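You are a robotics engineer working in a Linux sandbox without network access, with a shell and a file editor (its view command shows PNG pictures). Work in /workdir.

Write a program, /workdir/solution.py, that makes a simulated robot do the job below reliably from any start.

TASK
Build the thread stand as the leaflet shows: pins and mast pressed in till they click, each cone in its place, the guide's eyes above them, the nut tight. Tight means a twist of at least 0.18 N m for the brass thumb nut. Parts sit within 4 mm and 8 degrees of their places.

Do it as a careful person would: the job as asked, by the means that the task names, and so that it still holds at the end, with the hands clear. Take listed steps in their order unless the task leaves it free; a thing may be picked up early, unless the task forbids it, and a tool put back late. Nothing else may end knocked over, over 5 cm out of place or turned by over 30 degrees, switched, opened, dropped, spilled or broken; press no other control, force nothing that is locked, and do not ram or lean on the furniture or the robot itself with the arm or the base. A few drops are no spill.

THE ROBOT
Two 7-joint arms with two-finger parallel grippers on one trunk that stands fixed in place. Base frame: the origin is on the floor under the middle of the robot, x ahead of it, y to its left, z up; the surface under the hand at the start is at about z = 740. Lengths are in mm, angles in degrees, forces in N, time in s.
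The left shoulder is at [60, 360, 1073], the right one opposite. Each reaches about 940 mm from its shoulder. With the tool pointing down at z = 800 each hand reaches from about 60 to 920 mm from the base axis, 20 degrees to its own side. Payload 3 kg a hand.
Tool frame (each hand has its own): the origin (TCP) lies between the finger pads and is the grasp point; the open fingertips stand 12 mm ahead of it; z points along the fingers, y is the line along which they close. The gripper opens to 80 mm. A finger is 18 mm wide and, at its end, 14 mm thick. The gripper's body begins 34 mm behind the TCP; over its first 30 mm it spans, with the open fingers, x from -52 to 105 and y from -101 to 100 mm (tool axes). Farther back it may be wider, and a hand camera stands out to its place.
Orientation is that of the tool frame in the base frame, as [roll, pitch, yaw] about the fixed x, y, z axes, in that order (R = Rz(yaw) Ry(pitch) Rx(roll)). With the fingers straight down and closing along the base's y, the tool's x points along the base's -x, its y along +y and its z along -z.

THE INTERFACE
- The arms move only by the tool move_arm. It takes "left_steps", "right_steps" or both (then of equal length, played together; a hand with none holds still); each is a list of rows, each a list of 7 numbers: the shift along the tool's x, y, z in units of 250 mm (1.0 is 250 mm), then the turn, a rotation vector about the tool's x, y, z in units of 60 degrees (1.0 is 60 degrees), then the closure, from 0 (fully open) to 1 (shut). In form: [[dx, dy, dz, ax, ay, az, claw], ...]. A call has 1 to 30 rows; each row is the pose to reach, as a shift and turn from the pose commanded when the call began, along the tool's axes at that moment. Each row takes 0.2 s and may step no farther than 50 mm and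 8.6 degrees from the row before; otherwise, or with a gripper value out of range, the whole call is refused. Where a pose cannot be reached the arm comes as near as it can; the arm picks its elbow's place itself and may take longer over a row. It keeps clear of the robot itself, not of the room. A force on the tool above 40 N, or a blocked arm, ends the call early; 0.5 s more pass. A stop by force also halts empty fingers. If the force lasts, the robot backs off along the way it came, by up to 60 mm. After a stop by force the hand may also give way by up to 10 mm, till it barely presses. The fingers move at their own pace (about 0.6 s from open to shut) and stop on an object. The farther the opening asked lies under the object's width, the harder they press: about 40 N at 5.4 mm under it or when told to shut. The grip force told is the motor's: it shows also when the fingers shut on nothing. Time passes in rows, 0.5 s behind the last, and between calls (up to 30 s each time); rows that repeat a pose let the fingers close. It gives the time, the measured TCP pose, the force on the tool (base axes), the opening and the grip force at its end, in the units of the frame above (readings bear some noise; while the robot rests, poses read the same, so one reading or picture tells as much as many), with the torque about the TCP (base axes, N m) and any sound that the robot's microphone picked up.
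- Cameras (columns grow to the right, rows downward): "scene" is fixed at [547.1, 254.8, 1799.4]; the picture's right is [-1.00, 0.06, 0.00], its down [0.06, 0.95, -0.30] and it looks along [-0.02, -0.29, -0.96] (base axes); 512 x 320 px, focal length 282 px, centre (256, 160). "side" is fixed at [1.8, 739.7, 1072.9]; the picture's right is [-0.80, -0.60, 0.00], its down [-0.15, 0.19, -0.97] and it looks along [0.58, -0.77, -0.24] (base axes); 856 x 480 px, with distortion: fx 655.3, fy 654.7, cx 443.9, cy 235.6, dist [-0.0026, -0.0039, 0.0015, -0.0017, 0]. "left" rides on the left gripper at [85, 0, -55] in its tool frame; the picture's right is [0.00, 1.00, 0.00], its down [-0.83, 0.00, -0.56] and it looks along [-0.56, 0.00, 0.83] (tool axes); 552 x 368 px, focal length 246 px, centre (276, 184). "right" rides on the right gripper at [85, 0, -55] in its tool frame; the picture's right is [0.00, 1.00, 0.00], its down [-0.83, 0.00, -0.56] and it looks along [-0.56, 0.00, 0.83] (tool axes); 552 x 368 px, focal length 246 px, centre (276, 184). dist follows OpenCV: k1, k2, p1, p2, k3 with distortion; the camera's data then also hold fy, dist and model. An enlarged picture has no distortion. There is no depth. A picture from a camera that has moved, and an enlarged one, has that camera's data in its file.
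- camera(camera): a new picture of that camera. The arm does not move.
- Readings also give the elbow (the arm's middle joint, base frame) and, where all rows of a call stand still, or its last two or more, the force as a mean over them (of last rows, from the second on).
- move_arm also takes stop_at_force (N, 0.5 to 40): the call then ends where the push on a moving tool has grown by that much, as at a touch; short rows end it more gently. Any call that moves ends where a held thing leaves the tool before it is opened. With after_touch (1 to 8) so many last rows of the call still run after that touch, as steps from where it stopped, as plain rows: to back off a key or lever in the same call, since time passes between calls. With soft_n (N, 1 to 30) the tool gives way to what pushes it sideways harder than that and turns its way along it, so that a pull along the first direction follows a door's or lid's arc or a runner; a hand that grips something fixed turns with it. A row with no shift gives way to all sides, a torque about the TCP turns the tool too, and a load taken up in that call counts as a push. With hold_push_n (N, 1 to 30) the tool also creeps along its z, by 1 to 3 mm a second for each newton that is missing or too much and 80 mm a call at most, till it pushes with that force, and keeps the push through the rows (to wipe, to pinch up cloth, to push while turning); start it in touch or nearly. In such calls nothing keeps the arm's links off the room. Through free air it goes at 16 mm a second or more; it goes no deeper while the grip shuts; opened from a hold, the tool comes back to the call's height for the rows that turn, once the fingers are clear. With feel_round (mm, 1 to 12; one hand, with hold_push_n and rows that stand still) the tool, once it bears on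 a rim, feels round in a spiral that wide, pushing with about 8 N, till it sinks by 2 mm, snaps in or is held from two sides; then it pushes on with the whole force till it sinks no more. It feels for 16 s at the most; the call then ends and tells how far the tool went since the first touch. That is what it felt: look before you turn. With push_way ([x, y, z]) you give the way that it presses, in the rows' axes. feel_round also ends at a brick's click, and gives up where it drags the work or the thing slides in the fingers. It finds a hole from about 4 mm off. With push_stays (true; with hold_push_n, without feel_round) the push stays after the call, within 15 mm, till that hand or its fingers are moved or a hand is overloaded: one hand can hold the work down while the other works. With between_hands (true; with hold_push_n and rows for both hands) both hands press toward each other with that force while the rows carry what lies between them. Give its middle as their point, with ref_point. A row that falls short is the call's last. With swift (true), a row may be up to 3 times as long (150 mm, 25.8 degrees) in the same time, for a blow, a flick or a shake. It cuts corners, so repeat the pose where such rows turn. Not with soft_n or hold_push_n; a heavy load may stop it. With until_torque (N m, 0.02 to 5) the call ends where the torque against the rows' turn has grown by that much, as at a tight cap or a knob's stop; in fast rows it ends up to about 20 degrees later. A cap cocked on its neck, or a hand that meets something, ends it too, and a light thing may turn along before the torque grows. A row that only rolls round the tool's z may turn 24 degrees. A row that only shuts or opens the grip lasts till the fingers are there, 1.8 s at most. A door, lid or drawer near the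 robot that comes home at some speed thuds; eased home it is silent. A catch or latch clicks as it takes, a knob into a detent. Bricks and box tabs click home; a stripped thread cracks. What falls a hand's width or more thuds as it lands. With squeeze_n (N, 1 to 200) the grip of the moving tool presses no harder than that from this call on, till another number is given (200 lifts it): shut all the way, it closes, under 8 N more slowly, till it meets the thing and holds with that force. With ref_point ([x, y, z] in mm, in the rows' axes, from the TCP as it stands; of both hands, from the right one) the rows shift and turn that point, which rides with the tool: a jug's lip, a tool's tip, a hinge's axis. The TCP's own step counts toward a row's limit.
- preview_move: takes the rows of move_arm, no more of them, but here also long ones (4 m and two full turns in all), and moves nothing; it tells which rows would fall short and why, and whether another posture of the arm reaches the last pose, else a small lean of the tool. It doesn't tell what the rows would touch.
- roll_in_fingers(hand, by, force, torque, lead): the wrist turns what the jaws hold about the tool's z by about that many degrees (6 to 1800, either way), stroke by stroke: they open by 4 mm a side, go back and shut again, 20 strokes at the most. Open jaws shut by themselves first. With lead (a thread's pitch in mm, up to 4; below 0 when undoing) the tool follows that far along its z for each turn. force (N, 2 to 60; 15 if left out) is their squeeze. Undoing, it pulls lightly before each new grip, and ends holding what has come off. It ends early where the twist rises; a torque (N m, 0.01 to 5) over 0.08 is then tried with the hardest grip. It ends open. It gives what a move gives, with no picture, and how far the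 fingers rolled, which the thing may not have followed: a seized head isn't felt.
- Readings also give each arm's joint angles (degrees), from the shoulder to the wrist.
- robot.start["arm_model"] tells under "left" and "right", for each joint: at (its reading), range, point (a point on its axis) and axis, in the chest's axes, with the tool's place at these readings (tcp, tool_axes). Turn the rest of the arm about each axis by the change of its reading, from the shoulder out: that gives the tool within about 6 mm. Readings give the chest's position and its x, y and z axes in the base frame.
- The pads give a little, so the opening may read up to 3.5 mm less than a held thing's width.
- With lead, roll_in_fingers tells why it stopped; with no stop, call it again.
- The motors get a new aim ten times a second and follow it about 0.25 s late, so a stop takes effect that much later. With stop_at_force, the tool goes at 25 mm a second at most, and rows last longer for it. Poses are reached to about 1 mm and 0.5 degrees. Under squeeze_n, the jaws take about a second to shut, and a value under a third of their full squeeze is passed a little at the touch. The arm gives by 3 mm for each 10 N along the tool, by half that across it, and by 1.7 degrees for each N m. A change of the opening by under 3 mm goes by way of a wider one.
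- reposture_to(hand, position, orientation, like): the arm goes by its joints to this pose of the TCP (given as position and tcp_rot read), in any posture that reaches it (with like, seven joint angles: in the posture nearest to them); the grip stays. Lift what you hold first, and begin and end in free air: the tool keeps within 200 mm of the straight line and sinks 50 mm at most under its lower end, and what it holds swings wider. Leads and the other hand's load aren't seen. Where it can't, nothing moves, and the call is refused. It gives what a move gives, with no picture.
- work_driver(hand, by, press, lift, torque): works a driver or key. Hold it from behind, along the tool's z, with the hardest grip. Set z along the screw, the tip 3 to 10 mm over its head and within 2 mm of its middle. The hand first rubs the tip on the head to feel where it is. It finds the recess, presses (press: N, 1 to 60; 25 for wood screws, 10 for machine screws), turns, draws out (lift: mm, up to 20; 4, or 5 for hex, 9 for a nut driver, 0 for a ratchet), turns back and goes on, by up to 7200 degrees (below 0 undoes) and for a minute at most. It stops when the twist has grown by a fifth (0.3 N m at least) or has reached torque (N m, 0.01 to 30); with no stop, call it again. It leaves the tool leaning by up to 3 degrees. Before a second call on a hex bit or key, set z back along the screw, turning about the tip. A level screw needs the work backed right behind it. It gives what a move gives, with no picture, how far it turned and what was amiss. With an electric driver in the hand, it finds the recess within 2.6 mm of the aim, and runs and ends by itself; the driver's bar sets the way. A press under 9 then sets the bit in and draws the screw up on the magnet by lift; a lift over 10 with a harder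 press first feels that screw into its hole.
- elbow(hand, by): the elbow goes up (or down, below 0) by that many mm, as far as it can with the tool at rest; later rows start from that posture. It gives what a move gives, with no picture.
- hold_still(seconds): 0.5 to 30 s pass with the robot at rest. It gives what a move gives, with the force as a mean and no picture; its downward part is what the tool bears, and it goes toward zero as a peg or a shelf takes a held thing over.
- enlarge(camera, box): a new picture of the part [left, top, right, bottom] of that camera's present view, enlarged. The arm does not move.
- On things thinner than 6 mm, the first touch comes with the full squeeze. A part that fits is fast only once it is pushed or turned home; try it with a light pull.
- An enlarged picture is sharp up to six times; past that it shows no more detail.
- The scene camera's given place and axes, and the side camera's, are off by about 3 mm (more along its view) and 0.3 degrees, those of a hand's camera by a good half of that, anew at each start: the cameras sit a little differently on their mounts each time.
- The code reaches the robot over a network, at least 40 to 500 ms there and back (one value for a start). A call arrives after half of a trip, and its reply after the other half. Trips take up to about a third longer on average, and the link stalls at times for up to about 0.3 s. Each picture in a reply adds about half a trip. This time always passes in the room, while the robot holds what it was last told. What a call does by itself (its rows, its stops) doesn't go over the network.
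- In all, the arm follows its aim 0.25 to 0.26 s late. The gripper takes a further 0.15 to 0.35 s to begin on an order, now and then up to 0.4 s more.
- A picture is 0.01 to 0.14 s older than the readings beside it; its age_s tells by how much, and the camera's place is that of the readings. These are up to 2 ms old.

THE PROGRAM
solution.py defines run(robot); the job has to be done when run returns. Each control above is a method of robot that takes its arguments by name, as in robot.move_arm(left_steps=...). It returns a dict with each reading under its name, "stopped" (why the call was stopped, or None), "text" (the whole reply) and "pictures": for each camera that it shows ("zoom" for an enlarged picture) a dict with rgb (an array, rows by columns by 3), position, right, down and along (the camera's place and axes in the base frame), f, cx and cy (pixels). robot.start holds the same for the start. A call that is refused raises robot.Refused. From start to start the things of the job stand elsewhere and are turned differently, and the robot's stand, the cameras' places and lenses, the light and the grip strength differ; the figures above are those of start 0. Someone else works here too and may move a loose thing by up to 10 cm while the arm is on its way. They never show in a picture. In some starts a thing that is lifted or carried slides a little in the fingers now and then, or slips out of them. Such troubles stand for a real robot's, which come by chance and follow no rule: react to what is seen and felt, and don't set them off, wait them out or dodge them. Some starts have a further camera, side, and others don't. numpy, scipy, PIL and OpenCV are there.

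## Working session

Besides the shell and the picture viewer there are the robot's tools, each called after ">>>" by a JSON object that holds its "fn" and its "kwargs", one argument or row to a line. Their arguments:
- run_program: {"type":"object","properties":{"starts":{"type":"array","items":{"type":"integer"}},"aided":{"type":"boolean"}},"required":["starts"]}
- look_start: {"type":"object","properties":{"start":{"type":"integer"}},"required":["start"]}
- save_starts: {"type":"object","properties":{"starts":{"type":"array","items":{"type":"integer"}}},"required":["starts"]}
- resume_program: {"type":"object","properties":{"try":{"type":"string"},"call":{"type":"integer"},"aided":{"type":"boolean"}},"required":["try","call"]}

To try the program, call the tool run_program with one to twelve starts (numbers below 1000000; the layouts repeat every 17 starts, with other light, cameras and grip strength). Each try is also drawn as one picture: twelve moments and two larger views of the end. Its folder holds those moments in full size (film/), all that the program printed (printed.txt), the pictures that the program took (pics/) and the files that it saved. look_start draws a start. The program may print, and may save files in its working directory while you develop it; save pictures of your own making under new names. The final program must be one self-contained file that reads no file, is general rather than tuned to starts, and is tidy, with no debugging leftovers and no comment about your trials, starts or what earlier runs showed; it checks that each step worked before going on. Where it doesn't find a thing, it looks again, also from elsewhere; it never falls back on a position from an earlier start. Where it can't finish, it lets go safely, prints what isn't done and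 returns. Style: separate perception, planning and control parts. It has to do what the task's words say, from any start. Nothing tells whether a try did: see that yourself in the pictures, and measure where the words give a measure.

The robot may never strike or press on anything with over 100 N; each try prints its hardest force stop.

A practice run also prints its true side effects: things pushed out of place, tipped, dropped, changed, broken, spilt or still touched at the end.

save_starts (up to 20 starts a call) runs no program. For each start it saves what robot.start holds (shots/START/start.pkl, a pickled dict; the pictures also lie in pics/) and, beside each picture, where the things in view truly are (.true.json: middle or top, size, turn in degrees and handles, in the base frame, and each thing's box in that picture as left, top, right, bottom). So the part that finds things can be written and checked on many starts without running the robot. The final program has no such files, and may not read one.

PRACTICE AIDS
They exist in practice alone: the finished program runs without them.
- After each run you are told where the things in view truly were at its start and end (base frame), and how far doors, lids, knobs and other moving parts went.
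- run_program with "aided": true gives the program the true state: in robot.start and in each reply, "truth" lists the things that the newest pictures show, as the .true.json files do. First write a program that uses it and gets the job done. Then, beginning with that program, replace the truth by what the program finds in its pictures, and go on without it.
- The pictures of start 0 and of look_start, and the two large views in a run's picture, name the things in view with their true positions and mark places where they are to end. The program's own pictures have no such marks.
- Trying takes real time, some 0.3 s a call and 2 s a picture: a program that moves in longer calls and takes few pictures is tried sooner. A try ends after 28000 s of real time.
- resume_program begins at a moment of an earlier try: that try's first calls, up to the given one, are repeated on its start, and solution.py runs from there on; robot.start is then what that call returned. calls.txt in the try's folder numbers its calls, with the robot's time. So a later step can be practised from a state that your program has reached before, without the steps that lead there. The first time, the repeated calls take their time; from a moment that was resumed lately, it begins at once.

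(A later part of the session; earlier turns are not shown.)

```bash
cd /workdir; cat src/60_grasps.py src/70_hand.py
```

```text
# ======================================================================================
# Planning: how to take a part from where it lies to where it belongs
# ======================================================================================

SPARE = 14.0        # how much wider than a part the fingers open
HOVER = 55.0        # how far above a grasp the hand stops to look
EASY = 3.5          # the cost of a plan that needs no second thought


@dataclass(eq=False)
class Grasp:
    T: np.ndarray       # the tool's pose in the part's frame
    cost: float
    width: float = 0.0
    pitch: float = 0.0


@dataclass(eq=False)
class Seat:
    """Where a part is to end, relative to the base."""
    T: np.ndarray
    depth: float = 0.0          # how far the part goes down from its first touch
    slide: float = 0.0          # how far it may slide down by itself
    host: Thing = None          # what it goes into or onto
    axial: bool = False         # whether the fingers have to point along the part's axis


@dataclass(eq=False)
class Plan:
    thing: Thing
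    hand: object
    grasp: Grasp
    opening: float
    part: np.ndarray            # the part's pose, turned round its axis to suit the grasp
    way_out: np.ndarray         # a shift that frees the part before it is lifted
    goal: np.ndarray = None     # its pose at the end, turned likewise; None if it is only pushed along its way out
    seat: Seat = None           # None if it is only set down elsewhere
    slide: float = 0.0
    cost: float = 0.0


def _axial(height, pitch, back=0.0, cost=0.0, aside=0.0):
    return Grasp(shift(aside, 0, height) @ DOWN @ turn(Y, pitch) @ shift(0, 0, -back), cost + back / 30, pitch=pitch)


def _tip_drop(pitch):
    """How far the lowest corner of a finger lies under the TCP."""
    return FINGERTIP * np.cos(np.radians(pitch)) + 9 * abs(np.sin(np.radians(pitch)))


@cache
def grasps(kind):
    """The grasps that suit a kind of part, the best first."""
    both = lambda *pitches: [sign * p for p in pitches for sign in (1, -1)]
    if kind.shape is PIN:
        options = [_axial(82, 0)] + [_axial(h, p, b - deeper, 0.5 - deeper / 15 + abs(h - 80) / 50) for h in (82, 70, 55, 35, 12)
                                     for p, b in zip(both(90, 80, 70), (9.6, 9.6, 11, 11, 12, 12)) for deeper in (0, 5)]
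    elif kind.shape is DISC:
        options = [_axial(_tip_drop(p) + low, p, 0, c + low / 5, 3 * (p > 30)) for low in (1, 2.5) for p, c in ((40, 0), (46, 0.1), (0, 0), (20, 0.1))]
    elif kind.shape is INSERT:
        options = [_axial(h, p, b, abs(p) / 200 + abs(h - 25) / 50) for h in (20, 25, 30) for p in [0] + both(20, 35, 50, 65, 80, 95) for b in (0, 4)]
        options += [_axial(h, p, 4, 0.8) for h in (12, 18) for p in both(115, 135, 180)]
    elif kind.shape is CONE:
        options = [_axial(h, p, b, abs(p) / 200) for h in (50, 58, 66, 74, 82) for p in [0] + both(20, 35, 50, 65, 80, 96) for b in (0, 5)]
        options += [_axial(h, p, b, 0.6) for h in (22, 36, 50) for p in both(96, 112, 128) for b in (3, 8)]
    elif kind.shape is MAST:
        options = [_axial(h, p, b, abs(abs(p) - 90) / 200 + abs(h - 170) / 200) for h in (95, 140, 170, 205) for p in both(50, 70, 90) + [110] for b in (3.5, 7.5)]
    elif kind.shape is GUIDE:
        options = [_axial(_tip_drop(p) + 1, p, 0, abs(p) / 60) for p in [0] + both(20, 35)]
        spots = [(0, -40, -90, 0), (0, -40, 90, 0.15), (0, -20, 90, 0.5)] + [(x, -64, yaw, 1.2) for x in (-40, 40) for yaw in (0, 180)]
        options = [Grasp(shift(x, y) @ turn(Z, yaw) @ g.T, g.cost + extra) for g in options for x, y, yaw, extra in spots]
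    else:
        options = [_axial(15.5, 0), _axial(17.5, 0, cost=0.2)]
        options += [Grasp(g.T @ shift(x), g.cost + abs(x) / 20, pitch=g.pitch) for x in both(6) + [0]
                    for g in (_axial(9.5, p, b, 0.2) for p in both(25, 43, 62, 90, 133, 152) for b in (6.5, 10.3))]
    for grasp in options:
        x, y, z = apply(inverse(grasp.T), kind.shape.surface(2.0)).T
        grasp.width = 2 * np.abs(y[(np.abs(x) < 9) & (z > -5) & (z < FINGERTIP)]).max(initial=0)
    clear = lambda g: PALM.distance(apply(inverse(g.T), kind.shape.points)).min() > 4
    return sorted((g for g in options if g.width and clear(g)), key=lambda g: g.cost)


def spins(kind):
    return [turn(Z, angle) for angle in np.arange(0, 360, kind.symmetry or 15)]


def upright_spin(thing):
    """The thing's pose; a round one is turned so that its x lies in the upright plane through its axis."""
    T = thing.T
    if thing.kind.symmetry or abs(T[2, 2]) > 0.9995:
        return T
    y = unit(np.cross(Z, T[:3, 2]))
    return pose(np.c_[np.cross(y, T[:3, 2]), y, T[:3, 2]], T[:3, 3])


def settled(thing, floor):
    """The pose that a thing takes when it is let go on the floor."""
    T = upright_spin(thing)
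    tilt = angle_between(T[:3, 2], Z)
    change = 0 if thing.kind.symmetry else min((rest - tilt for rest in thing.kind.rests), key=abs)
    return floor.resting(thing.shape, T @ shift(*thing.shape.middle) @ turn(Y, change) @ shift(*-thing.shape.middle))


def ways_out(thing, room):
    """Shifts after which the thing can be lifted straight up, the shortest first."""
    def clearance(way):
        return room.to_things(thing.shape, [shift(*way) @ raised(thing.T, h) for h in (0, 6, 12, 20, 30, 45, 60)]).min()

    wanted = min(room.to_things(thing.shape, [thing.T])[0] - 1.5, 2)
    if clearance(np.zeros(3)) >= wanted:
        return [np.zeros(3)]
    ways = [apply(turn(Z, angle), [length, 0, 2]) for length in (20, 35, 55) for angle in range(0, 360, 45)]
    passable = lambda way: room.to_things(thing.shape, [shift(*way * s) @ thing.T for s in (0.3, 0.6)]).min() >= min(wanted, 0)
    return [way for way in ways if clearance(way) >= 3 and passable(way)][:4] or [np.zeros(3)]


def crowding(clearance):
    return np.where(clearance < 2, np.inf, 1.2 * np.exp((2 - clearance) / 6))


def reach_costs(hand, poses, room):
    poses = np.asarray(poses)
    postures, strains = hand.arm.solve(poses)
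    lean = np.degrees(np.arccos(np.clip(-poses[:, 2, 2], -1, 1)))
    to_other = hand.side * (poses[:, 1, 3] - 150 * poses[:, 1, 2] - parking(-hand.side, room.floor)[1, 3])
    costs = (strains + lean / 250 + np.abs(postures[:, 6] - hand.arm.rest[6]) / 700 + np.maximum(400 - to_other, 0) / 200
             + crowding(room.to_arm(hand.arm, postures) / 2))
    return np.where((strains > 1) | (to_other < 240), np.inf, costs)


def _cheapest(hand, poses, room, extra_cost, limit):
    """Cost, index and details of the best of the tool poses; extra_cost gives the rest of a pose's cost and the details."""
    best = (limit, None, None)
    if len(poses):
        costs = reach_costs(hand, poses, room)
        for i in np.argsort(costs):
            if costs[i] >= best[0]:
                break
            extra, details = extra_cost(i)
            if costs[i] + extra < best[0]:
                best = (costs[i] + extra, i, details)
    return best


def _off_floor(room, poses, opening):
    poses = np.asarray(poses)
    free = room.to_floor(fingers(round(opening)), poses) > 0.5
    free[free] = room.to_floor(PALM, poses[free]) > 5
    return free


def plan_transfer(hands, scene, thing, goals, seat, failed, spare):
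    """The cheapest way to take the thing to one of the goals, or None. Plans like the failed ones cost more."""
    host = seat.host if seat and seat.host.kind.name != "base" else None
    pick_room, place_room = Room.of(scene, but=[thing]), Room.of(scene, but=[thing, host])
    itself = Room(scene.floor, [apply(thing.T, thing.shape.points)])
    its_host = Room(scene.floor, [apply(host.T, host.shape.surface(2.0))] if host else [])
    exits = ways_out(thing, pick_room)
    sunk = np.clip(scene.floor.depth(thing.shape, thing.T), 0, 1.5)
    parts = np.array([raised(upright_spin(thing), sunk) @ spin for spin in spins(thing.kind)])
    all_ends = np.array([goal @ spin for goal in goals for spin in spins(thing.kind)])
    slide = seat.slide if seat else 0
    levels = np.array([0, 6, 12, 18, 24, 34, 46, 60, 80, 105])
    levels = levels[levels <= (seat.depth if seat else 0) + 46]
    best = None
    for grasp in grasps(thing.kind):
        if seat and (seat.axial and grasp.pitch or abs(grasp.pitch) > 110):
            continue
        opening = min(grasp.width + spare, FULL_OPENING)
        lever = apply(grasp.T, [0, 0, 3]) - thing.shape.middle
        cost = grasp.cost + norm((thing.T[:3, :3] @ lever)[:2]) / 60 * (thing.shape is CONE)
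        picks = parts[_off_floor(pick_room, parts @ grasp.T, opening)]
        picks = picks[pick_room.to_things(fingers(round(opening)), picks @ grasp.T) > 2]
        if not len(picks):
            continue
        ends = all_ends[_off_floor(place_room, shift(0, 0, slide) @ all_ends @ grasp.T, opening)]

        @cache
        def pick_cost(i):
            path = [raised(picks[i] @ grasp.T, h) for h in (0, 10, 22, 36, HOVER)]
            if itself.to_hand(path, opening).min() < 1.5:
                return np.inf, None
            clear = pick_room.to_hand(path, opening).min()
            outs = [pick_room.to_hand([shift(*way) @ T for T in path], grasp.width).min() if way.any() else FAR for way in exits]
            return crowding(min(clear, max(outs))), exits[int(np.argmax(outs))]

        @cache
        def place_cost(i):
            path = [raised(ends[i] @ grasp.T, h) for h in levels]
            clear = np.where(_off_floor(place_room, path, opening) & (its_host.to_things(PALM, path) > 3), place_room.to_hand(path, opening), 0)
            costs = crowding(np.minimum.accumulate(clear[::-1])[::-1]) + np.where(levels <= slide, levels / 40, np.inf)
            return costs.min(), levels[costs.argmin()]

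        for hand in hands if len(ends) else ():
            own = cost + sum(plan.hand is hand and abs(plan.grasp.pitch - grasp.pitch) < 12 for plan in failed)
            limit = (best.cost if best else 8.0) - own
            first, pick, way_out = _cheapest(hand, picks @ grasp.T, pick_room, pick_cost, limit)
            if pick is not None:
                second, place, drop = _cheapest(hand, ends @ grasp.T, place_room, place_cost, limit - first)
                if place is not None:
                    best = Plan(thing, hand, grasp, opening, picks[pick], way_out, ends[place], seat, drop, own + first + second)
    return best


def free_spots(scene, thing, tilt, count=3):
    """Poses on the mat, with much room round them and not far from the thing. Lying, it points about toward the robot."""
    shape, floor = thing.shape, scene.floor
    places = floor.places(25.0)
    places = places[floor.height(places, -45) == floor.mat[2, 3]]
    room = np.minimum(cKDTree(Room.of(scene, but=[thing]).points[:, :2]).query(places[:, :2])[0], 125)
    merit = room - np.linalg.norm(places - thing.middle, axis=1) / 12
    chosen = []
    for i in np.argsort(-merit):
        if len(chosen) < count and all(norm(places[i] - other) > 70 for other in chosen):
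            chosen.append(places[i])
    yaws = (0, 90, 180, 270) if shape is GUIDE else range(0, 360, 45) if shape is NUT and tilt else (135, 180, 225) if tilt else (0,)
    poses = [floor.resting(shape, shift(*place) @ turn(Z, yaw) @ turn(Y, tilt) @ shift(*-shape.middle)) for place in chosen for yaw in yaws]
    return [T for T, clear in zip(poses, Room.of(scene, but=[thing]).to_things(shape, poses)) if clear > 15]


def plan_detour(hands, scene, thing, failed, spare):
    """A way to leave the thing where it can be taken better, or None. The nut may be let go leaning; it rights itself."""
    for tilt, lean in itertools.product(thing.kind.rests, (0, 15) if thing.shape is NUT else (0,)):
        spots = thing.detours < 3 and free_spots(scene, thing, tilt + lean)
        plan = spots and plan_transfer(hands, scene, thing, spots, None, failed, spare)
        if plan:
            return plan
    return None


def plan_move(hands, scene, thing, seat, failed):
    """The move that takes the thing to the seat, or a detour that makes this easier, or None."""
    goals = [scene.base.T @ seat.T]
    for spare in (SPARE, SPARE / 2):
        direct = plan_transfer(hands, scene, thing, goals, seat, failed, spare)
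        if direct and (direct.cost < EASY or thing.detours > 1 or thing.shape in (PIN, MAST)):
            return direct
        detour = plan_detour(hands, scene, thing, failed, spare)
        if detour and not direct and abs(detour.goal[2, 2] - thing.T[2, 2]) < 0.15:
            detour = plan_transfer(hands, scene.without([thing]), Thing(thing.kind, detour.goal), goals, seat, (), SPARE) and detour
        if direct or detour:
            return detour if detour and (not direct or detour.cost + 1.5 < direct.cost) else direct
    return None


def push_ways(scene, thing, room):
    """Level shifts of the thing that are free, those first that are short and leave room for the fingers and the palm."""
    shape, floor, points = thing.shape, scene.floor, apply(thing.T, thing.shape.core)
    space = lambda way: sum(np.minimum(room.tree.query(points + way + up * Z)[0], most).mean() / most for up, most in ((0, 40), (60, 110)))
    ways = [apply(turn(Z, heading(thing.T[:3, 2]) + angle), [length, 0, 0]) for angle in range(0, 360, 15) for length in (25, 50, 80, 120)]
    wanted = min(room.to_things(shape, [thing.T])[0], 2) - 2
    for way in sorted(ways, key=lambda way: norm(way) / 500 - space(way)):
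        poses = [shift(*way * share) @ thing.T for share in np.linspace(0.1, 1, 10)]
        stays_up = floor.height(thing.middle + way, -15) >= min(floor.height(thing.middle), floor.mat[2, 3])
        if stays_up and room.to_things(shape, poses).min() >= wanted and max(floor.depth(shape, T) for T in poses) < 5:
            yield way


def plan_shove(hands, thing, way, room):
    """How the shut fingers can push the thing that way, or None."""
    itself = Room(room.floor, [apply(thing.T, thing.shape.surface(2.0))])
    middle = shift(*thing.middle[:2], room.floor.height(thing.middle, -2) + 1.5) @ turn(Z, heading(way))
    for pitch, aside, yaw in itertools.product((0, -28), (0, 5, -5, 9, -9), (0, 90, 180, 270)):
        tool = turn(Z, yaw) @ _axial(_tip_drop(pitch), pitch).T
        track = [middle @ shift(along, aside) @ tool for along in np.arange(-thing.shape.radius - 35, 0, 2)]
        touching = itself.to_things(fingers(0), track) < 1
        start = track[max(touching.argmax() - 3, 0)]
        path = [raised(start, h) for h in (HOVER, 36, 22, 10)] + [shift(*way * share) @ start for share in np.linspace(0, 1.1, 12)]
        if touching.any() and _off_floor(room, path, 0).all() and min(room.to_hand(path, 0).min(), itself.to_hand(path[:4], 0).min()) > 2:
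            costs = [reach_costs(hand, [start, path[-1]], room).max() for hand in hands]
            if min(costs) < 2:
                return Plan(thing, hands[int(np.argmin(costs))], Grasp(inverse(thing.T) @ start, 0), 0.0, thing.T, way + 6 * unit(way))
    return None


def shoves(hands, scene, thing, failed):
    room = Room.of(scene, but=[thing])
    tried = lambda way: any(plan.goal is None and angle_between(plan.way_out, way) < 20 for plan in failed)
    return filter(None, (plan_shove(hands, thing, way, room) for way in push_ways(scene, thing, room) if not tried(way)))


def plan_push(hands, scene, thing, seat, failed):
    """A push after which the thing can be taken, or None."""
    pushed = lambda plan: Thing(thing.kind, scene.floor.resting(thing.shape, shift(*plan.way_out) @ thing.T))
    plans = itertools.islice(shoves(hands, scene, thing, failed), 6)
    return next((plan for plan in plans if plan_move(hands, scene.without([thing]), pushed(plan), seat, ())), None)


def plan_clearing(hands, scene, thing, seat, failed, planner):
    """A move that takes away a loose part which keeps the planner from finding a way, or None."""
    places = [*apply(thing.T, thing.shape.core), apply(scene.base.T, seat.T[:3, 3])]
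    distance = lambda other: min(norm(other.middle - place) for place in places)
    loose = [other for other in scene.things if other.kind.rests and not other.built_in and other is not thing]
    near = sorted((other for other in loose if distance(other) < 250), key=distance)
    if near and planner(hands, scene.without(near), thing, seat, failed):
        for count, other in enumerate(near, 1):
            plan = planner(hands, scene.without(near[:count]), thing, seat, failed) and plan_detour(hands, scene, other, failed, SPARE)
            if plan:
                return plan
    return None


def plan_step(hands, scene, things, seat, failed):
    """The next move toward getting one of the things to the seat, or None."""
    planners = (plan_move, partial(plan_clearing, planner=plan_move), plan_push, partial(plan_clearing, planner=plan_push))
    plans = filter(None, (planner(hands, scene, thing, seat, failed) for planner in planners for thing in things))
    return next(itertools.chain(plans, shoves(hands, scene, things[0], failed)), None)


# ======================================================================================
# Control: the hands
# ======================================================================================


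class Trouble(Exception):
    """A step did not work. The job looks again and tries anew."""


class NoWay(Trouble):
    """There is no free way to a pose; the arm has not moved."""


class Slipped(Trouble):
    """A part has left the fingers."""


class Moved(Trouble):
    """A thing is not where it was."""

    def __init__(self, thing):
        super().__init__(f"the {thing.kind.name} is not where it was")
        self.thing = thing


class Unseen(Moved):
    """A part was let go at its seat, but the pictures do not show it there."""


class Lost(Exception):
    """A thing is nowhere to be found."""


class Body:
    """The robot and its latest readings."""

    def __init__(self, robot):
        self.robot, self.readings = robot, dict(robot.start)
        self.sounds = ""

    def call(self, control, **arguments):
        try:
            reply = getattr(self.robot, control)(**arguments)
        except self.robot.Refused as refusal:
            raise Trouble(f"{control} was refused: {refusal}") from refusal
        self.readings.update(reply)
        self.sounds += str(reply.get("heard") or "")
        return reply


class Hand:
    def __init__(self, body, name):
        self.body, self.name = body, name
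        self.side = 1 if name == "left" else -1
        start = body.robot.start
        self.arm = Arm(start["arm_model"][name], pose(np.array(start["chest axes"]).T, start["chest position"]))
        self.calibration = Calibration()
        self.asked_opening = FULL_OPENING
        self.load = None

    def reading(self, key):
        return np.array(self.body.readings[f"{self.name}_{key}"], float)

    @property
    def T(self):
        rotation = Rotation.from_euler("xyz", self.reading("tcp_rot"), degrees=True).as_matrix()
        return self.calibration.frame @ pose(rotation, self.reading("position"))

    @property
    def joints(self):
        return self.reading("joint angles")

    @property
    def opening(self):
        return float(self.reading("opening"))

    @property
    def cloud(self):
        return arm_cloud(self.arm, self.joints, self.T, self.opening)

    @property
    def in_own_view(self):
        return [(self.T, fingers(round(self.opening)))]

    @property
    def blockers(self):
        return [(self.T, PALM)] + self.in_own_view

    def rows(self, poses):
        back, claw = inverse(self.T), 1 - self.asked_opening / FULL_OPENING
        return [np.r_[(back @ T)[:3, 3] / 250, turn_vector(back @ T) / 60, claw].tolist() for T in poses]

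    def play(self, poses, **options):
        """Moves through the poses, with a row or more for each. Gives the reason for a stop, if there was one."""
        poses, stop = list(poses), None
        while poses and not stop:
            poses = [T for A, B in zip([self.T] + poses, poses) for T in line(A, B, 47)]
            count = len(poses) if len(poses) <= 30 else 24
            stop = self.body.call("move_arm", **{f"{self.name}_steps": self.rows(poses[:count])}, **options)["stopped"]
            poses = poses[count:]
            self.check_load()
        return stop

    def cruise(self, route):
        """Goes along a route. Where rows would let the elbow or the wrist stray from it, the arm goes by its joints."""
        poses, postures, stop = route.poses, route.postures, None
        while poses and not stop:
            free = self.arm.follow(self.joints, poses, steered=False)
            drift = self.arm.elbows(free) - self.arm.elbows(postures)
            astray = (np.linalg.norm(drift, axis=1) > np.where(drift[:, 1] < 0, 28, 50)) | (np.abs(free - postures).max(1) > 25)
            count = int(np.r_[astray, True].argmax())
            if count > 1 or count == len(poses):
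                stop = self.play(poses[:count] + poses[count - 1:count])
            if count < len(poses) and not stop:
                stop = self.take_posture(poses[count], postures[count])
            poses, postures = poses[count + 1:], postures[count + 1:]
        return stop

    def take_posture(self, T, posture):
        T = inverse(self.calibration.frame) @ T
        angles = Rotation.from_matrix(T[:3, :3]).as_euler("xyz", degrees=True)
        try:
            reply = self.body.call("reposture_to", hand=self.name, position=T[:3, 3].tolist(), orientation=angles.tolist(), like=posture.tolist())
        except Trouble as refusal:
            return str(refusal)
        self.check_load()
        return reply["stopped"]

    def check_load(self):
        if self.load:
            self.load.thing.T = self.T @ self.load.held
            if self.opening < 0.7 * self.load.width - 2:
                name, self.load = self.load.thing.kind.name, None
                raise Slipped(f"the {name} slipped out of the fingers")

    def move(self, goal, pace=35.0, rest=0, **options):
        return self.play(line(self.T, goal, pace) + [goal] * rest, **options)

    def feel_to(self, goal, pace=5.0, force=6.0):
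        """Moves slowly and stops at a touch. Gives how far short of the goal a touch has stopped it."""
        for _ in range(2):
            before = self.reading("force")
            if not self.move(goal, pace, stop_at_force=force):
                return 0.0
            if norm(self.reading("force") - before) > 2:
                break
        return gap(self.T, goal)[0]

    def settle(self, goal, within=0.7):
        """Corrects what the arm has missed of a pose."""
        for _ in range(3):
            distance, angle = gap(self.T, goal)
            if distance < within and angle < 0.7:
                return
            self.move(between(self.T, goal, 1.0 if distance > 2 else 0.7), 8, rest=1)

    def open_to(self, opening):
        self.load, self.asked_opening = None, min(opening, FULL_OPENING)
        self.play([self.T])

    def shut(self):
        self.asked_opening = 0.0
        self.play([self.T])

    def picture(self, box):
        return self.body.call("enlarge", camera=self.name, box=[float(b) for b in box])["pictures"]["zoom"]

    def box_for(self, points):
        """The part of this hand's picture that shows the points."""
        size = np.array([552.0, 368.0])
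        q = apply(inverse(self.T @ CAMERA), points)
        u = np.clip(size / 2 + 246 * q[:, :2] / np.maximum(q[:, 2:], 20), 0, size)
        reach = np.clip(0.56 * (np.ptp(u, axis=0) / size).max(), 1 / 12, 0.499) * size
        middle = np.clip((u.min(0) + u.max(0)) / 2, reach, size - reach)
        return [*(middle - reach), *(middle + reach)]
```

```bash
cd /workdir; cat src/75_crew.py src/80_finder.py src/90_job.py
```

```text
# ======================================================================================
# Control: both hands, going about the table and looking at it
# ======================================================================================

WIDE_BOX = (92, 0, 460, 245.33)     # the part of a hand camera's picture that the fingers leave free

# Where the camera looks, from the mat's middle with y toward the hand's own side; its heading, slant and distance.
OVERVIEW = [((-37, 50), 0, 2, 381), ((281, 50), 0, 26, 424), ((281, 245), 0, 26, 424), ((281, 440), 0, 26, 424),
            ((-37, 440), 0, 2, 381), ((-37, 245), 0, 2, 381), ((204, 366), 80, 45, 440), ((-35, 125), -90, 14, 310),
            ((15, 106), -165, 9, 335)]
# Further searches: from between these places, across to the other hand's side, and from the sides.
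SEARCHES = [[((x, y), 0, slant, 400) for x, slant, ys in ((-80, 2, (340, 140, -60)), (260, 22, (-60, 140, 340))) for y in ys],
            [((x, y), azimuth, 8 - y / 12, 400 - y / 5) for x, azimuth, ys in ((-90, -90, (0, -200, -400)), (60, -75, (-400, -200, 0)),
                                                                             (230, -55, (0, -200, -400))) for y in ys],
            [((x, y), azimuth, 20, 360) for x, azimuth, ys in ((-90, -90, (420, 240, 60)), (130, 60, (60, 240, 420))) for y in ys]]


class Crew:
    def __init__(self, robot):
        self.body = Body(robot)
        self.hands = [Hand(self.body, "left"), Hand(self.body, "right")]
        self.scene = None

    def set_scene(self, mat):
        self.scene = Scene(mat)
        for hand in self.hands:
            hand.arm.elbow_limit = mat[1, 3] - ZONE[1] + 200

    def other(self, hand):
        return self.hands[hand is self.hands[0]]

    def room_for(self, hand, with_other=True):
        more = [self.other(hand).cloud] if with_other else []
        return Room.of(self.scene, but=[hand.load.thing] if hand.load else [], more=more)

    def route(self, hand, goal):
        opening = hand.opening if hand.load else max(hand.opening, hand.asked_opening)
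        return route(hand.arm, hand.joints, hand.T, goal, self.room_for(hand), opening, hand.load)

    def parking(self, hand):
        return parking(hand.side, self.scene.floor)

    def in_way(self, hand, goal):
        """Whether the other arm is near where this one is to go, and to go down from there."""
        poses = [raised(goal, -depth) for depth in (0, 55, 110)]
        room = Room(self.scene.floor, [self.other(hand).cloud])
        postures = hand.arm.follow(hand.arm.solve([goal])[0][0], poses)
        return min(room.to_hand(poses, FULL_OPENING).min(), room.to_links(hand.arm, postures).min()) < 30

    def travel(self, hand, goal, may_ask=True):
        """Goes to the goal through free air; the other hand makes way if it has to."""
        other = self.other(hand)
        may_ask = may_ask and not other.load and gap(other.T, self.parking(other))[0] > 30
        way = Route() if may_ask and self.in_way(hand, goal) else self.route(hand, goal)
        if may_ask and (way.clearance < 20 or max(T[2, 3] for T in way.poses) > max(hand.T[2, 3], goal[2, 3], 1000) + 80):
            if self.route(other, self.parking(other)).clearance < 12:
                self.park(hand)
            self.park(other)
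            way = self.route(hand, goal)
        if way.clearance < 5:
            raise NoWay(f"the {hand.name} hand finds no free way")
        stop = hand.cruise(way)
        if not stop and not self.arrived(hand, goal):
            stop = hand.move(goal, rest=1, stop_at_force=15)
        if stop or not self.arrived(hand, goal):
            raise Trouble(f"the {hand.name} hand did not get through ({stop})")

    @staticmethod
    def arrived(hand, goal):
        distance, angle = gap(hand.T, goal)
        return distance < 6 and angle < 3

    def park(self, hand):
        goal = self.parking(hand)
        if not self.arrived(hand, goal):
            self.travel(hand, goal, may_ask=False)
        easy = hand.arm.solve([goal])[0][0]
        if np.abs(hand.joints - easy).max() > 45 and not hand.load:
            hand.take_posture(goal, easy)

    def frame(self, hand, points, doubt=0.25):
        """A view of these points from where the hand is."""
        return View(hand.picture(hand.box_for(points)), hand.calibration, hand.in_own_view + self.other(hand).blockers, doubt)

    def tour(self, hand, looks):
        """Wide pictures, one for each look that the hand can reach: a target, an azimuth, a slant and a distance."""
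        pictures = []
        for look in looks:
            goal = station(hand.arm, self.room_for(hand, with_other=False), *look)
            if goal is not None:
                with contextlib.suppress(NoWay):
                    self.travel(hand, goal)
                    pictures.append(hand.picture(WIDE_BOX))
        return pictures

    def overview(self, hand, looks=OVERVIEW):
        """Pictures of the hand's side of the table."""
        self.park(self.other(hand))
        middle, side = self.scene.floor.mat[:3, 3], hand.side
        return self.tour(hand, [(middle + [x, side * y, 0], side * azimuth, *rest) for (x, y), azimuth, *rest in looks])

    def watch(self, hand, target, subjects, eyes, half, **options):
        """A view of the target that the free hand takes from a good place."""
        other = self.other(hand)
        blockers = self.scene.blockers() + other.blockers
        room = Room.of(self.scene, more=[other.cloud + height * Z for height in (-100, -50, 0, 50)])
        for goal in viewpoints(hand.arm, hand.T, target, subjects, blockers, room, eyes, **options)[:4]:
            if not self.arrived(hand, goal):
                way = self.route(hand, goal)
                if way.clearance < 15 or hand.cruise(way) or gap(hand.T, goal)[0] > 40:
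                    continue
            return self.frame(hand, around(target, half), doubt=1.2)
        return None

    def nearest_first(self, place):
        return sorted(self.hands, key=lambda hand: -hand.side * place[1])

    def look_closely(self, thing):
        """Enlarged views of a thing, from two sides."""
        views = []
        for hand in self.nearest_first(thing.middle):
            for _ in range(2 - len(views)):
                eyes = [view.eye for view in views]
                views += filter(None, [self.watch(hand, thing.middle, [thing], eyes, thing.shape.radius + 15, slants=(15, 30))])
        return views

    def look_over(self, place):
        """Wide views of the floor round a place, from three sides."""
        views = []
        for hand in self.nearest_first(place):
            if len(views) < 2:
                views += [View(picture, hand.calibration) for picture in self.tour(hand, [(place, azimuth, 18, 370) for azimuth in (-70, 0, 70)])]
        return views


# ======================================================================================
# Control: finding the things, at the start and whenever one is not where it was
# ======================================================================================

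STOCK = {"leaflet": 1, "base": 1, "block": 1, "red cone": 1, "yellow cone": 1, "blue cone": 1, "mast": 1,
         "guide": 1, "disc": 3, "insert": 3, "nut": 1, "pin": 3}


class Finder:
    def __init__(self, crew):
        self.crew = crew

    @property
    def scene(self):
        return self.crew.scene

    def begin(self):
        """Finds the mat, calibrates the hand cameras on it and finds all things."""
        crew, pictures = self.crew, self.crew.body.robot.start["pictures"]
        mat = find_mat([View(pictures[name]) for name in ("scene", "left", "right") if name in pictures])
        if mat is None:
            raise Trouble("the mat is not to be seen")
        crew.set_scene(mat)
        for hand in crew.hands:
            hand.move(at_height(hand.T, max(hand.T[2, 3], 1080)))
        pictures = {hand: crew.overview(hand) for hand in crew.hands}
        views = [View(picture) for hand in crew.hands for picture in pictures[hand]]
        mat = fit_edges(MAT, mat, views, 25, prior([30, 30, 0.1], [0.01, 0.01, 4]), finest=2.5).T
        for hand in crew.hands:
            hand.calibration = calibrate(pictures[hand], mat)
        views = [View(picture, hand.calibration) for hand in crew.hands for picture in pictures[hand]]
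        crew.set_scene(fit_edges(MAT, mat, views, 4, prior([5, 5, 0.01], [0.01, 0.01, 1]), finest=1.5).T)
        self.take_stock(views, fallen=False)
        self.scene.find_clutter(views)
        if self.missing():
            self.search_everywhere()

    def lack(self, name):
        return STOCK[name] - sum(not thing.in_doubt for thing in self.scene.all(name))

    def missing(self):
        return any(self.lack(name) > 0 for name in STOCK)

    def take_stock(self, views, near=None, fallen=True):
        """Adds to the scene what it lacks and the views show, anywhere or near a place."""
        scene = self.scene
        if self.lack("leaflet") > 0 and (T := find_leaflet(scene.floor, views)) is not None:
            scene.add(Thing(KINDS["leaflet"], T))
        for name in STOCK:
            kind = KINDS[name]
            if name == "pin" and self.lack(name) > 0:
                scene.find_in_block(views)
            if name == "leaflet" or self.lack(name) <= 0:
                continue
            for thing in scene.candidates(kind, views, scene.floor.places(4.0 * kind.grain, near, 300), self.lack(name), fallen):
                plain = thing.rating > SURE and not (fallen and kind.falls)
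                if plain or self.examine(thing):
                    scene.add(thing)
                if self.lack(name) == 0:
                    break

    def examine(self, thing):
        """Whether close views from two sides bear the thing out. They improve its pose."""
        scene, kind = self.scene, thing.kind
        views = [view.behind(scene.blockers(but=[thing])) for view in self.crew.look_closely(thing)]
        if not views:
            return thing.rating > SURE
        fit = max((refined(kind, thing.T, scene.floor, views, level, 7 * kind.grain) for level in {kind.is_level(thing.T), False}),
                  key=lambda fit: fit.rating)
        if fit.rating > 1.2 * LIKELY and scene.without([thing]).can_hold(kind, fit.T):
            thing.T, thing.rating = fit.T, fit.rating
            return True
        scene.phantoms.append(thing)
        return fit.seen < 0.25 and thing.rating > SURE

    def search_everywhere(self, views=(), looks=SEARCHES[0]):
        """Each hand looks over the table anew."""
        crew = self.crew
        more = [View(picture, hand.calibration) for hand in crew.hands for picture in crew.overview(hand, looks)]
        self.take_stock([*views, *more])
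        if self.missing():
            self.scene.phantoms.clear()

    def insist_on(self, name, known):
        """Searches, each time from other places, till a thing of that name is known."""
        for looks in SEARCHES[1:] + SEARCHES:
            if known(name):
                return
            print(f"looking for the {name}")
            with contextlib.suppress(Trouble):
                self.search_everywhere(looks=looks)
        if not known(name):
            raise Lost(f"the {name} is nowhere to be found")

    def is_elsewhere(self, thing):
        """Whether a part that should be in its seat turns up at another place; if so, it is taken out of the seat."""
        place, thing.in_doubt = self.below(thing), True
        try:
            views = self.crew.look_over(place)
            self.take_stock(views, place)
            if self.lack(thing.kind.name) > 0:
                self.search_everywhere(views)
        finally:
            thing.in_doubt = False
        if self.lack(thing.kind.name) < 0:
            self.scene.things.remove(thing)
        return thing not in self.scene.things

    def below(self, thing):
        return np.r_[thing.middle[:2], self.scene.floor.mat[2, 3]]

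    def review(self, thing):
        """Looks round a thing's last place and finds anew whatever is not where it was."""
        scene, place = self.scene, self.below(thing)
        views = self.crew.look_over(place)
        if not scene.confirms(scene.base, views) or thing is scene.base:
            scene.find_base(views)
        for other in [other for other in scene.things if other.kind.name != "leaflet" and not other.built_in]:
            if not (self.still_there(thing, views) if other is thing else scene.confirms(other, views)):
                scene.things.remove(other)
        self.take_stock(views, place)
        if self.missing():
            self.search_everywhere(views)

    def still_there(self, thing, views):
        """Whether a thing that gave trouble is where it was. One that keeps giving trouble is looked for afresh."""
        thing.reviews += 1
        if thing.reviews > 2:
            self.scene.phantoms.append(thing)
        return thing.reviews <= 2 and self.scene.confirms(thing, views, SURE) and (not thing.kind.falls or self.examine(thing))


# ======================================================================================
# The job, in the leaflet's order
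# ======================================================================================


@dataclass(eq=False)
class Step:
    title: str
    kind: str
    seat: tuple         # x, y, z in the base's frame
    depth: float
    slide: float
    host: str           # the title of the step whose part this one goes onto
    way: type = Fitting
    thing: Thing = None


def leaflet_steps():
    """The leaflet's steps in groups; within a group the order is free."""
    sides = list(zip(("left", "middle", "right"), BOSSES, ("red", "yellow", "blue")))
    return [
        [Step(f"{side} pin", "pin", (*boss, 18), 12, 0, "", Pressing) for side, boss, _ in sides],
        [Step(f"{side} disc", "disc", (*boss, 30), 88, 24, f"{side} pin") for side, boss, _ in sides],
        [Step(f"{side} insert", "insert", (*boss, 38), 80, 24, f"{side} pin") for side, boss, _ in sides],
        [Step(f"{colour} cone", f"{colour} cone", (*boss, 38), 80, 18, f"{side} pin") for side, boss, colour in sides],
        [Step("mast", "mast", (*SOCKET, 18), 26, 0, "", Pressing)],
        [Step("guide", "guide", (*SOCKET, 278), 22, 0, "mast", Hanging)],
        [Step("nut", "nut", (*SOCKET, 288), 12, 0, "mast", Screwing)]]


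class Job:
    PATIENCE = 7        # troubles that a group of steps may have, besides two for each step

    def __init__(self, robot):
        self.crew = Crew(robot)
        self.finder = Finder(self.crew)
        self.groups = leaflet_steps()
        self.handling = None

    @property
    def scene(self):
        return self.crew.scene

    def undone(self, steps=None):
        return [step for step in (steps or sum(self.groups, [])) if step.thing is None]

    def seat(self, step):
        hosts = [s.thing for group in self.groups for s in group if s.title == step.host]
        return Seat(shift(*step.seat), step.depth, step.slide, hosts[0] if hosts else self.scene.base, step.way is Screwing)

    def build(self):
        for group in self.groups:
            troubles, failed = 0, []
            while self.undone(group):
                steps = self.undone(group)
                try:
                    self.advance(steps[troubles % len(steps)], failed)
                except Trouble as trouble:
                    troubles += 1
                    if troubles > self.PATIENCE + 2 * len(group):
                        raise
                    print(f"{trouble}; trying again")
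                    if self.handling and not isinstance(trouble, (Moved, Slipped)):
                        failed.append(self.handling.plan)
                    self.recover(trouble)

    def advance(self, step, failed):
        """Does the step, or sets a part down where it makes the step easier."""
        crew, scene = self.crew, self.scene
        self.handling = None
        self.finder.insist_on("base", scene.all)
        self.finder.insist_on(step.kind, scene.loose)
        things = sorted(scene.loose(step.kind), key=lambda t: (t.T[2, 2] < 0.999, norm(t.middle - scene.base.middle)))
        plan = plan_step(crew.hands, scene, things, self.seat(step), failed)
        if plan is None:
            self.finder.review(things[0])
            raise Trouble(f"there is no way to take the {step.kind}")
        self.handling = (step.way if plan.seat else Pushing if plan.goal is None else Handling)(crew, plan)
        try:
            self.handling.carry_out()
        except Unseen:
            if self.finder.is_elsewhere(plan.thing):
                raise Trouble(f"the {step.kind} has not stayed in its seat") from None
            print(f"the {step.kind} is hard to see in its seat, but it is nowhere else")
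        if plan.seat:
            step.thing, plan.thing.built_in = plan.thing, True
            print(f"{step.title}: done")

    def recover(self, trouble):
        """Frees the hand and finds what is no longer where it was."""
        handling = self.handling
        doubtful = [trouble.thing] if isinstance(trouble, Moved) else []
        if handling and handling.touched and handling.thing in self.scene.things:
            doubtful += [handling.thing] if handling.thing not in doubtful else []
            self.free(handling)
        for thing in doubtful:
            with contextlib.suppress(Trouble):
                self.finder.review(thing)

    @staticmethod
    def free(handling):
        """Takes the hand up and away; what it holds goes back to where it was taken from."""
        hand = handling.hand
        for _ in range(3):
            try:
                hand.feel_to(raised(hand.T, 40), 8, 15)
                if hand.load:
                    handling.put_back()
                return hand.open_to(handling.opening)
            except Trouble as trouble:
                print(trouble)

    def finish(self):
        """Lets go of what is held and takes the hands away."""
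        if self.handling and self.handling.hand.load:
            self.free(self.handling)
        for hand in self.crew.hands:
            with contextlib.suppress(Trouble):
                self.crew.park(hand)


def run(robot):
    job = Job(robot)
    try:
        job.finder.begin()
        job.build()
    except (Trouble, Lost) as trouble:
        print(f"Giving up: {trouble}")
    if job.scene:
        job.finish()
    if job.undone():
        print("Not done:", ", ".join(step.title for step in job.undone()))
    else:
        print("The thread stand is built.")
```

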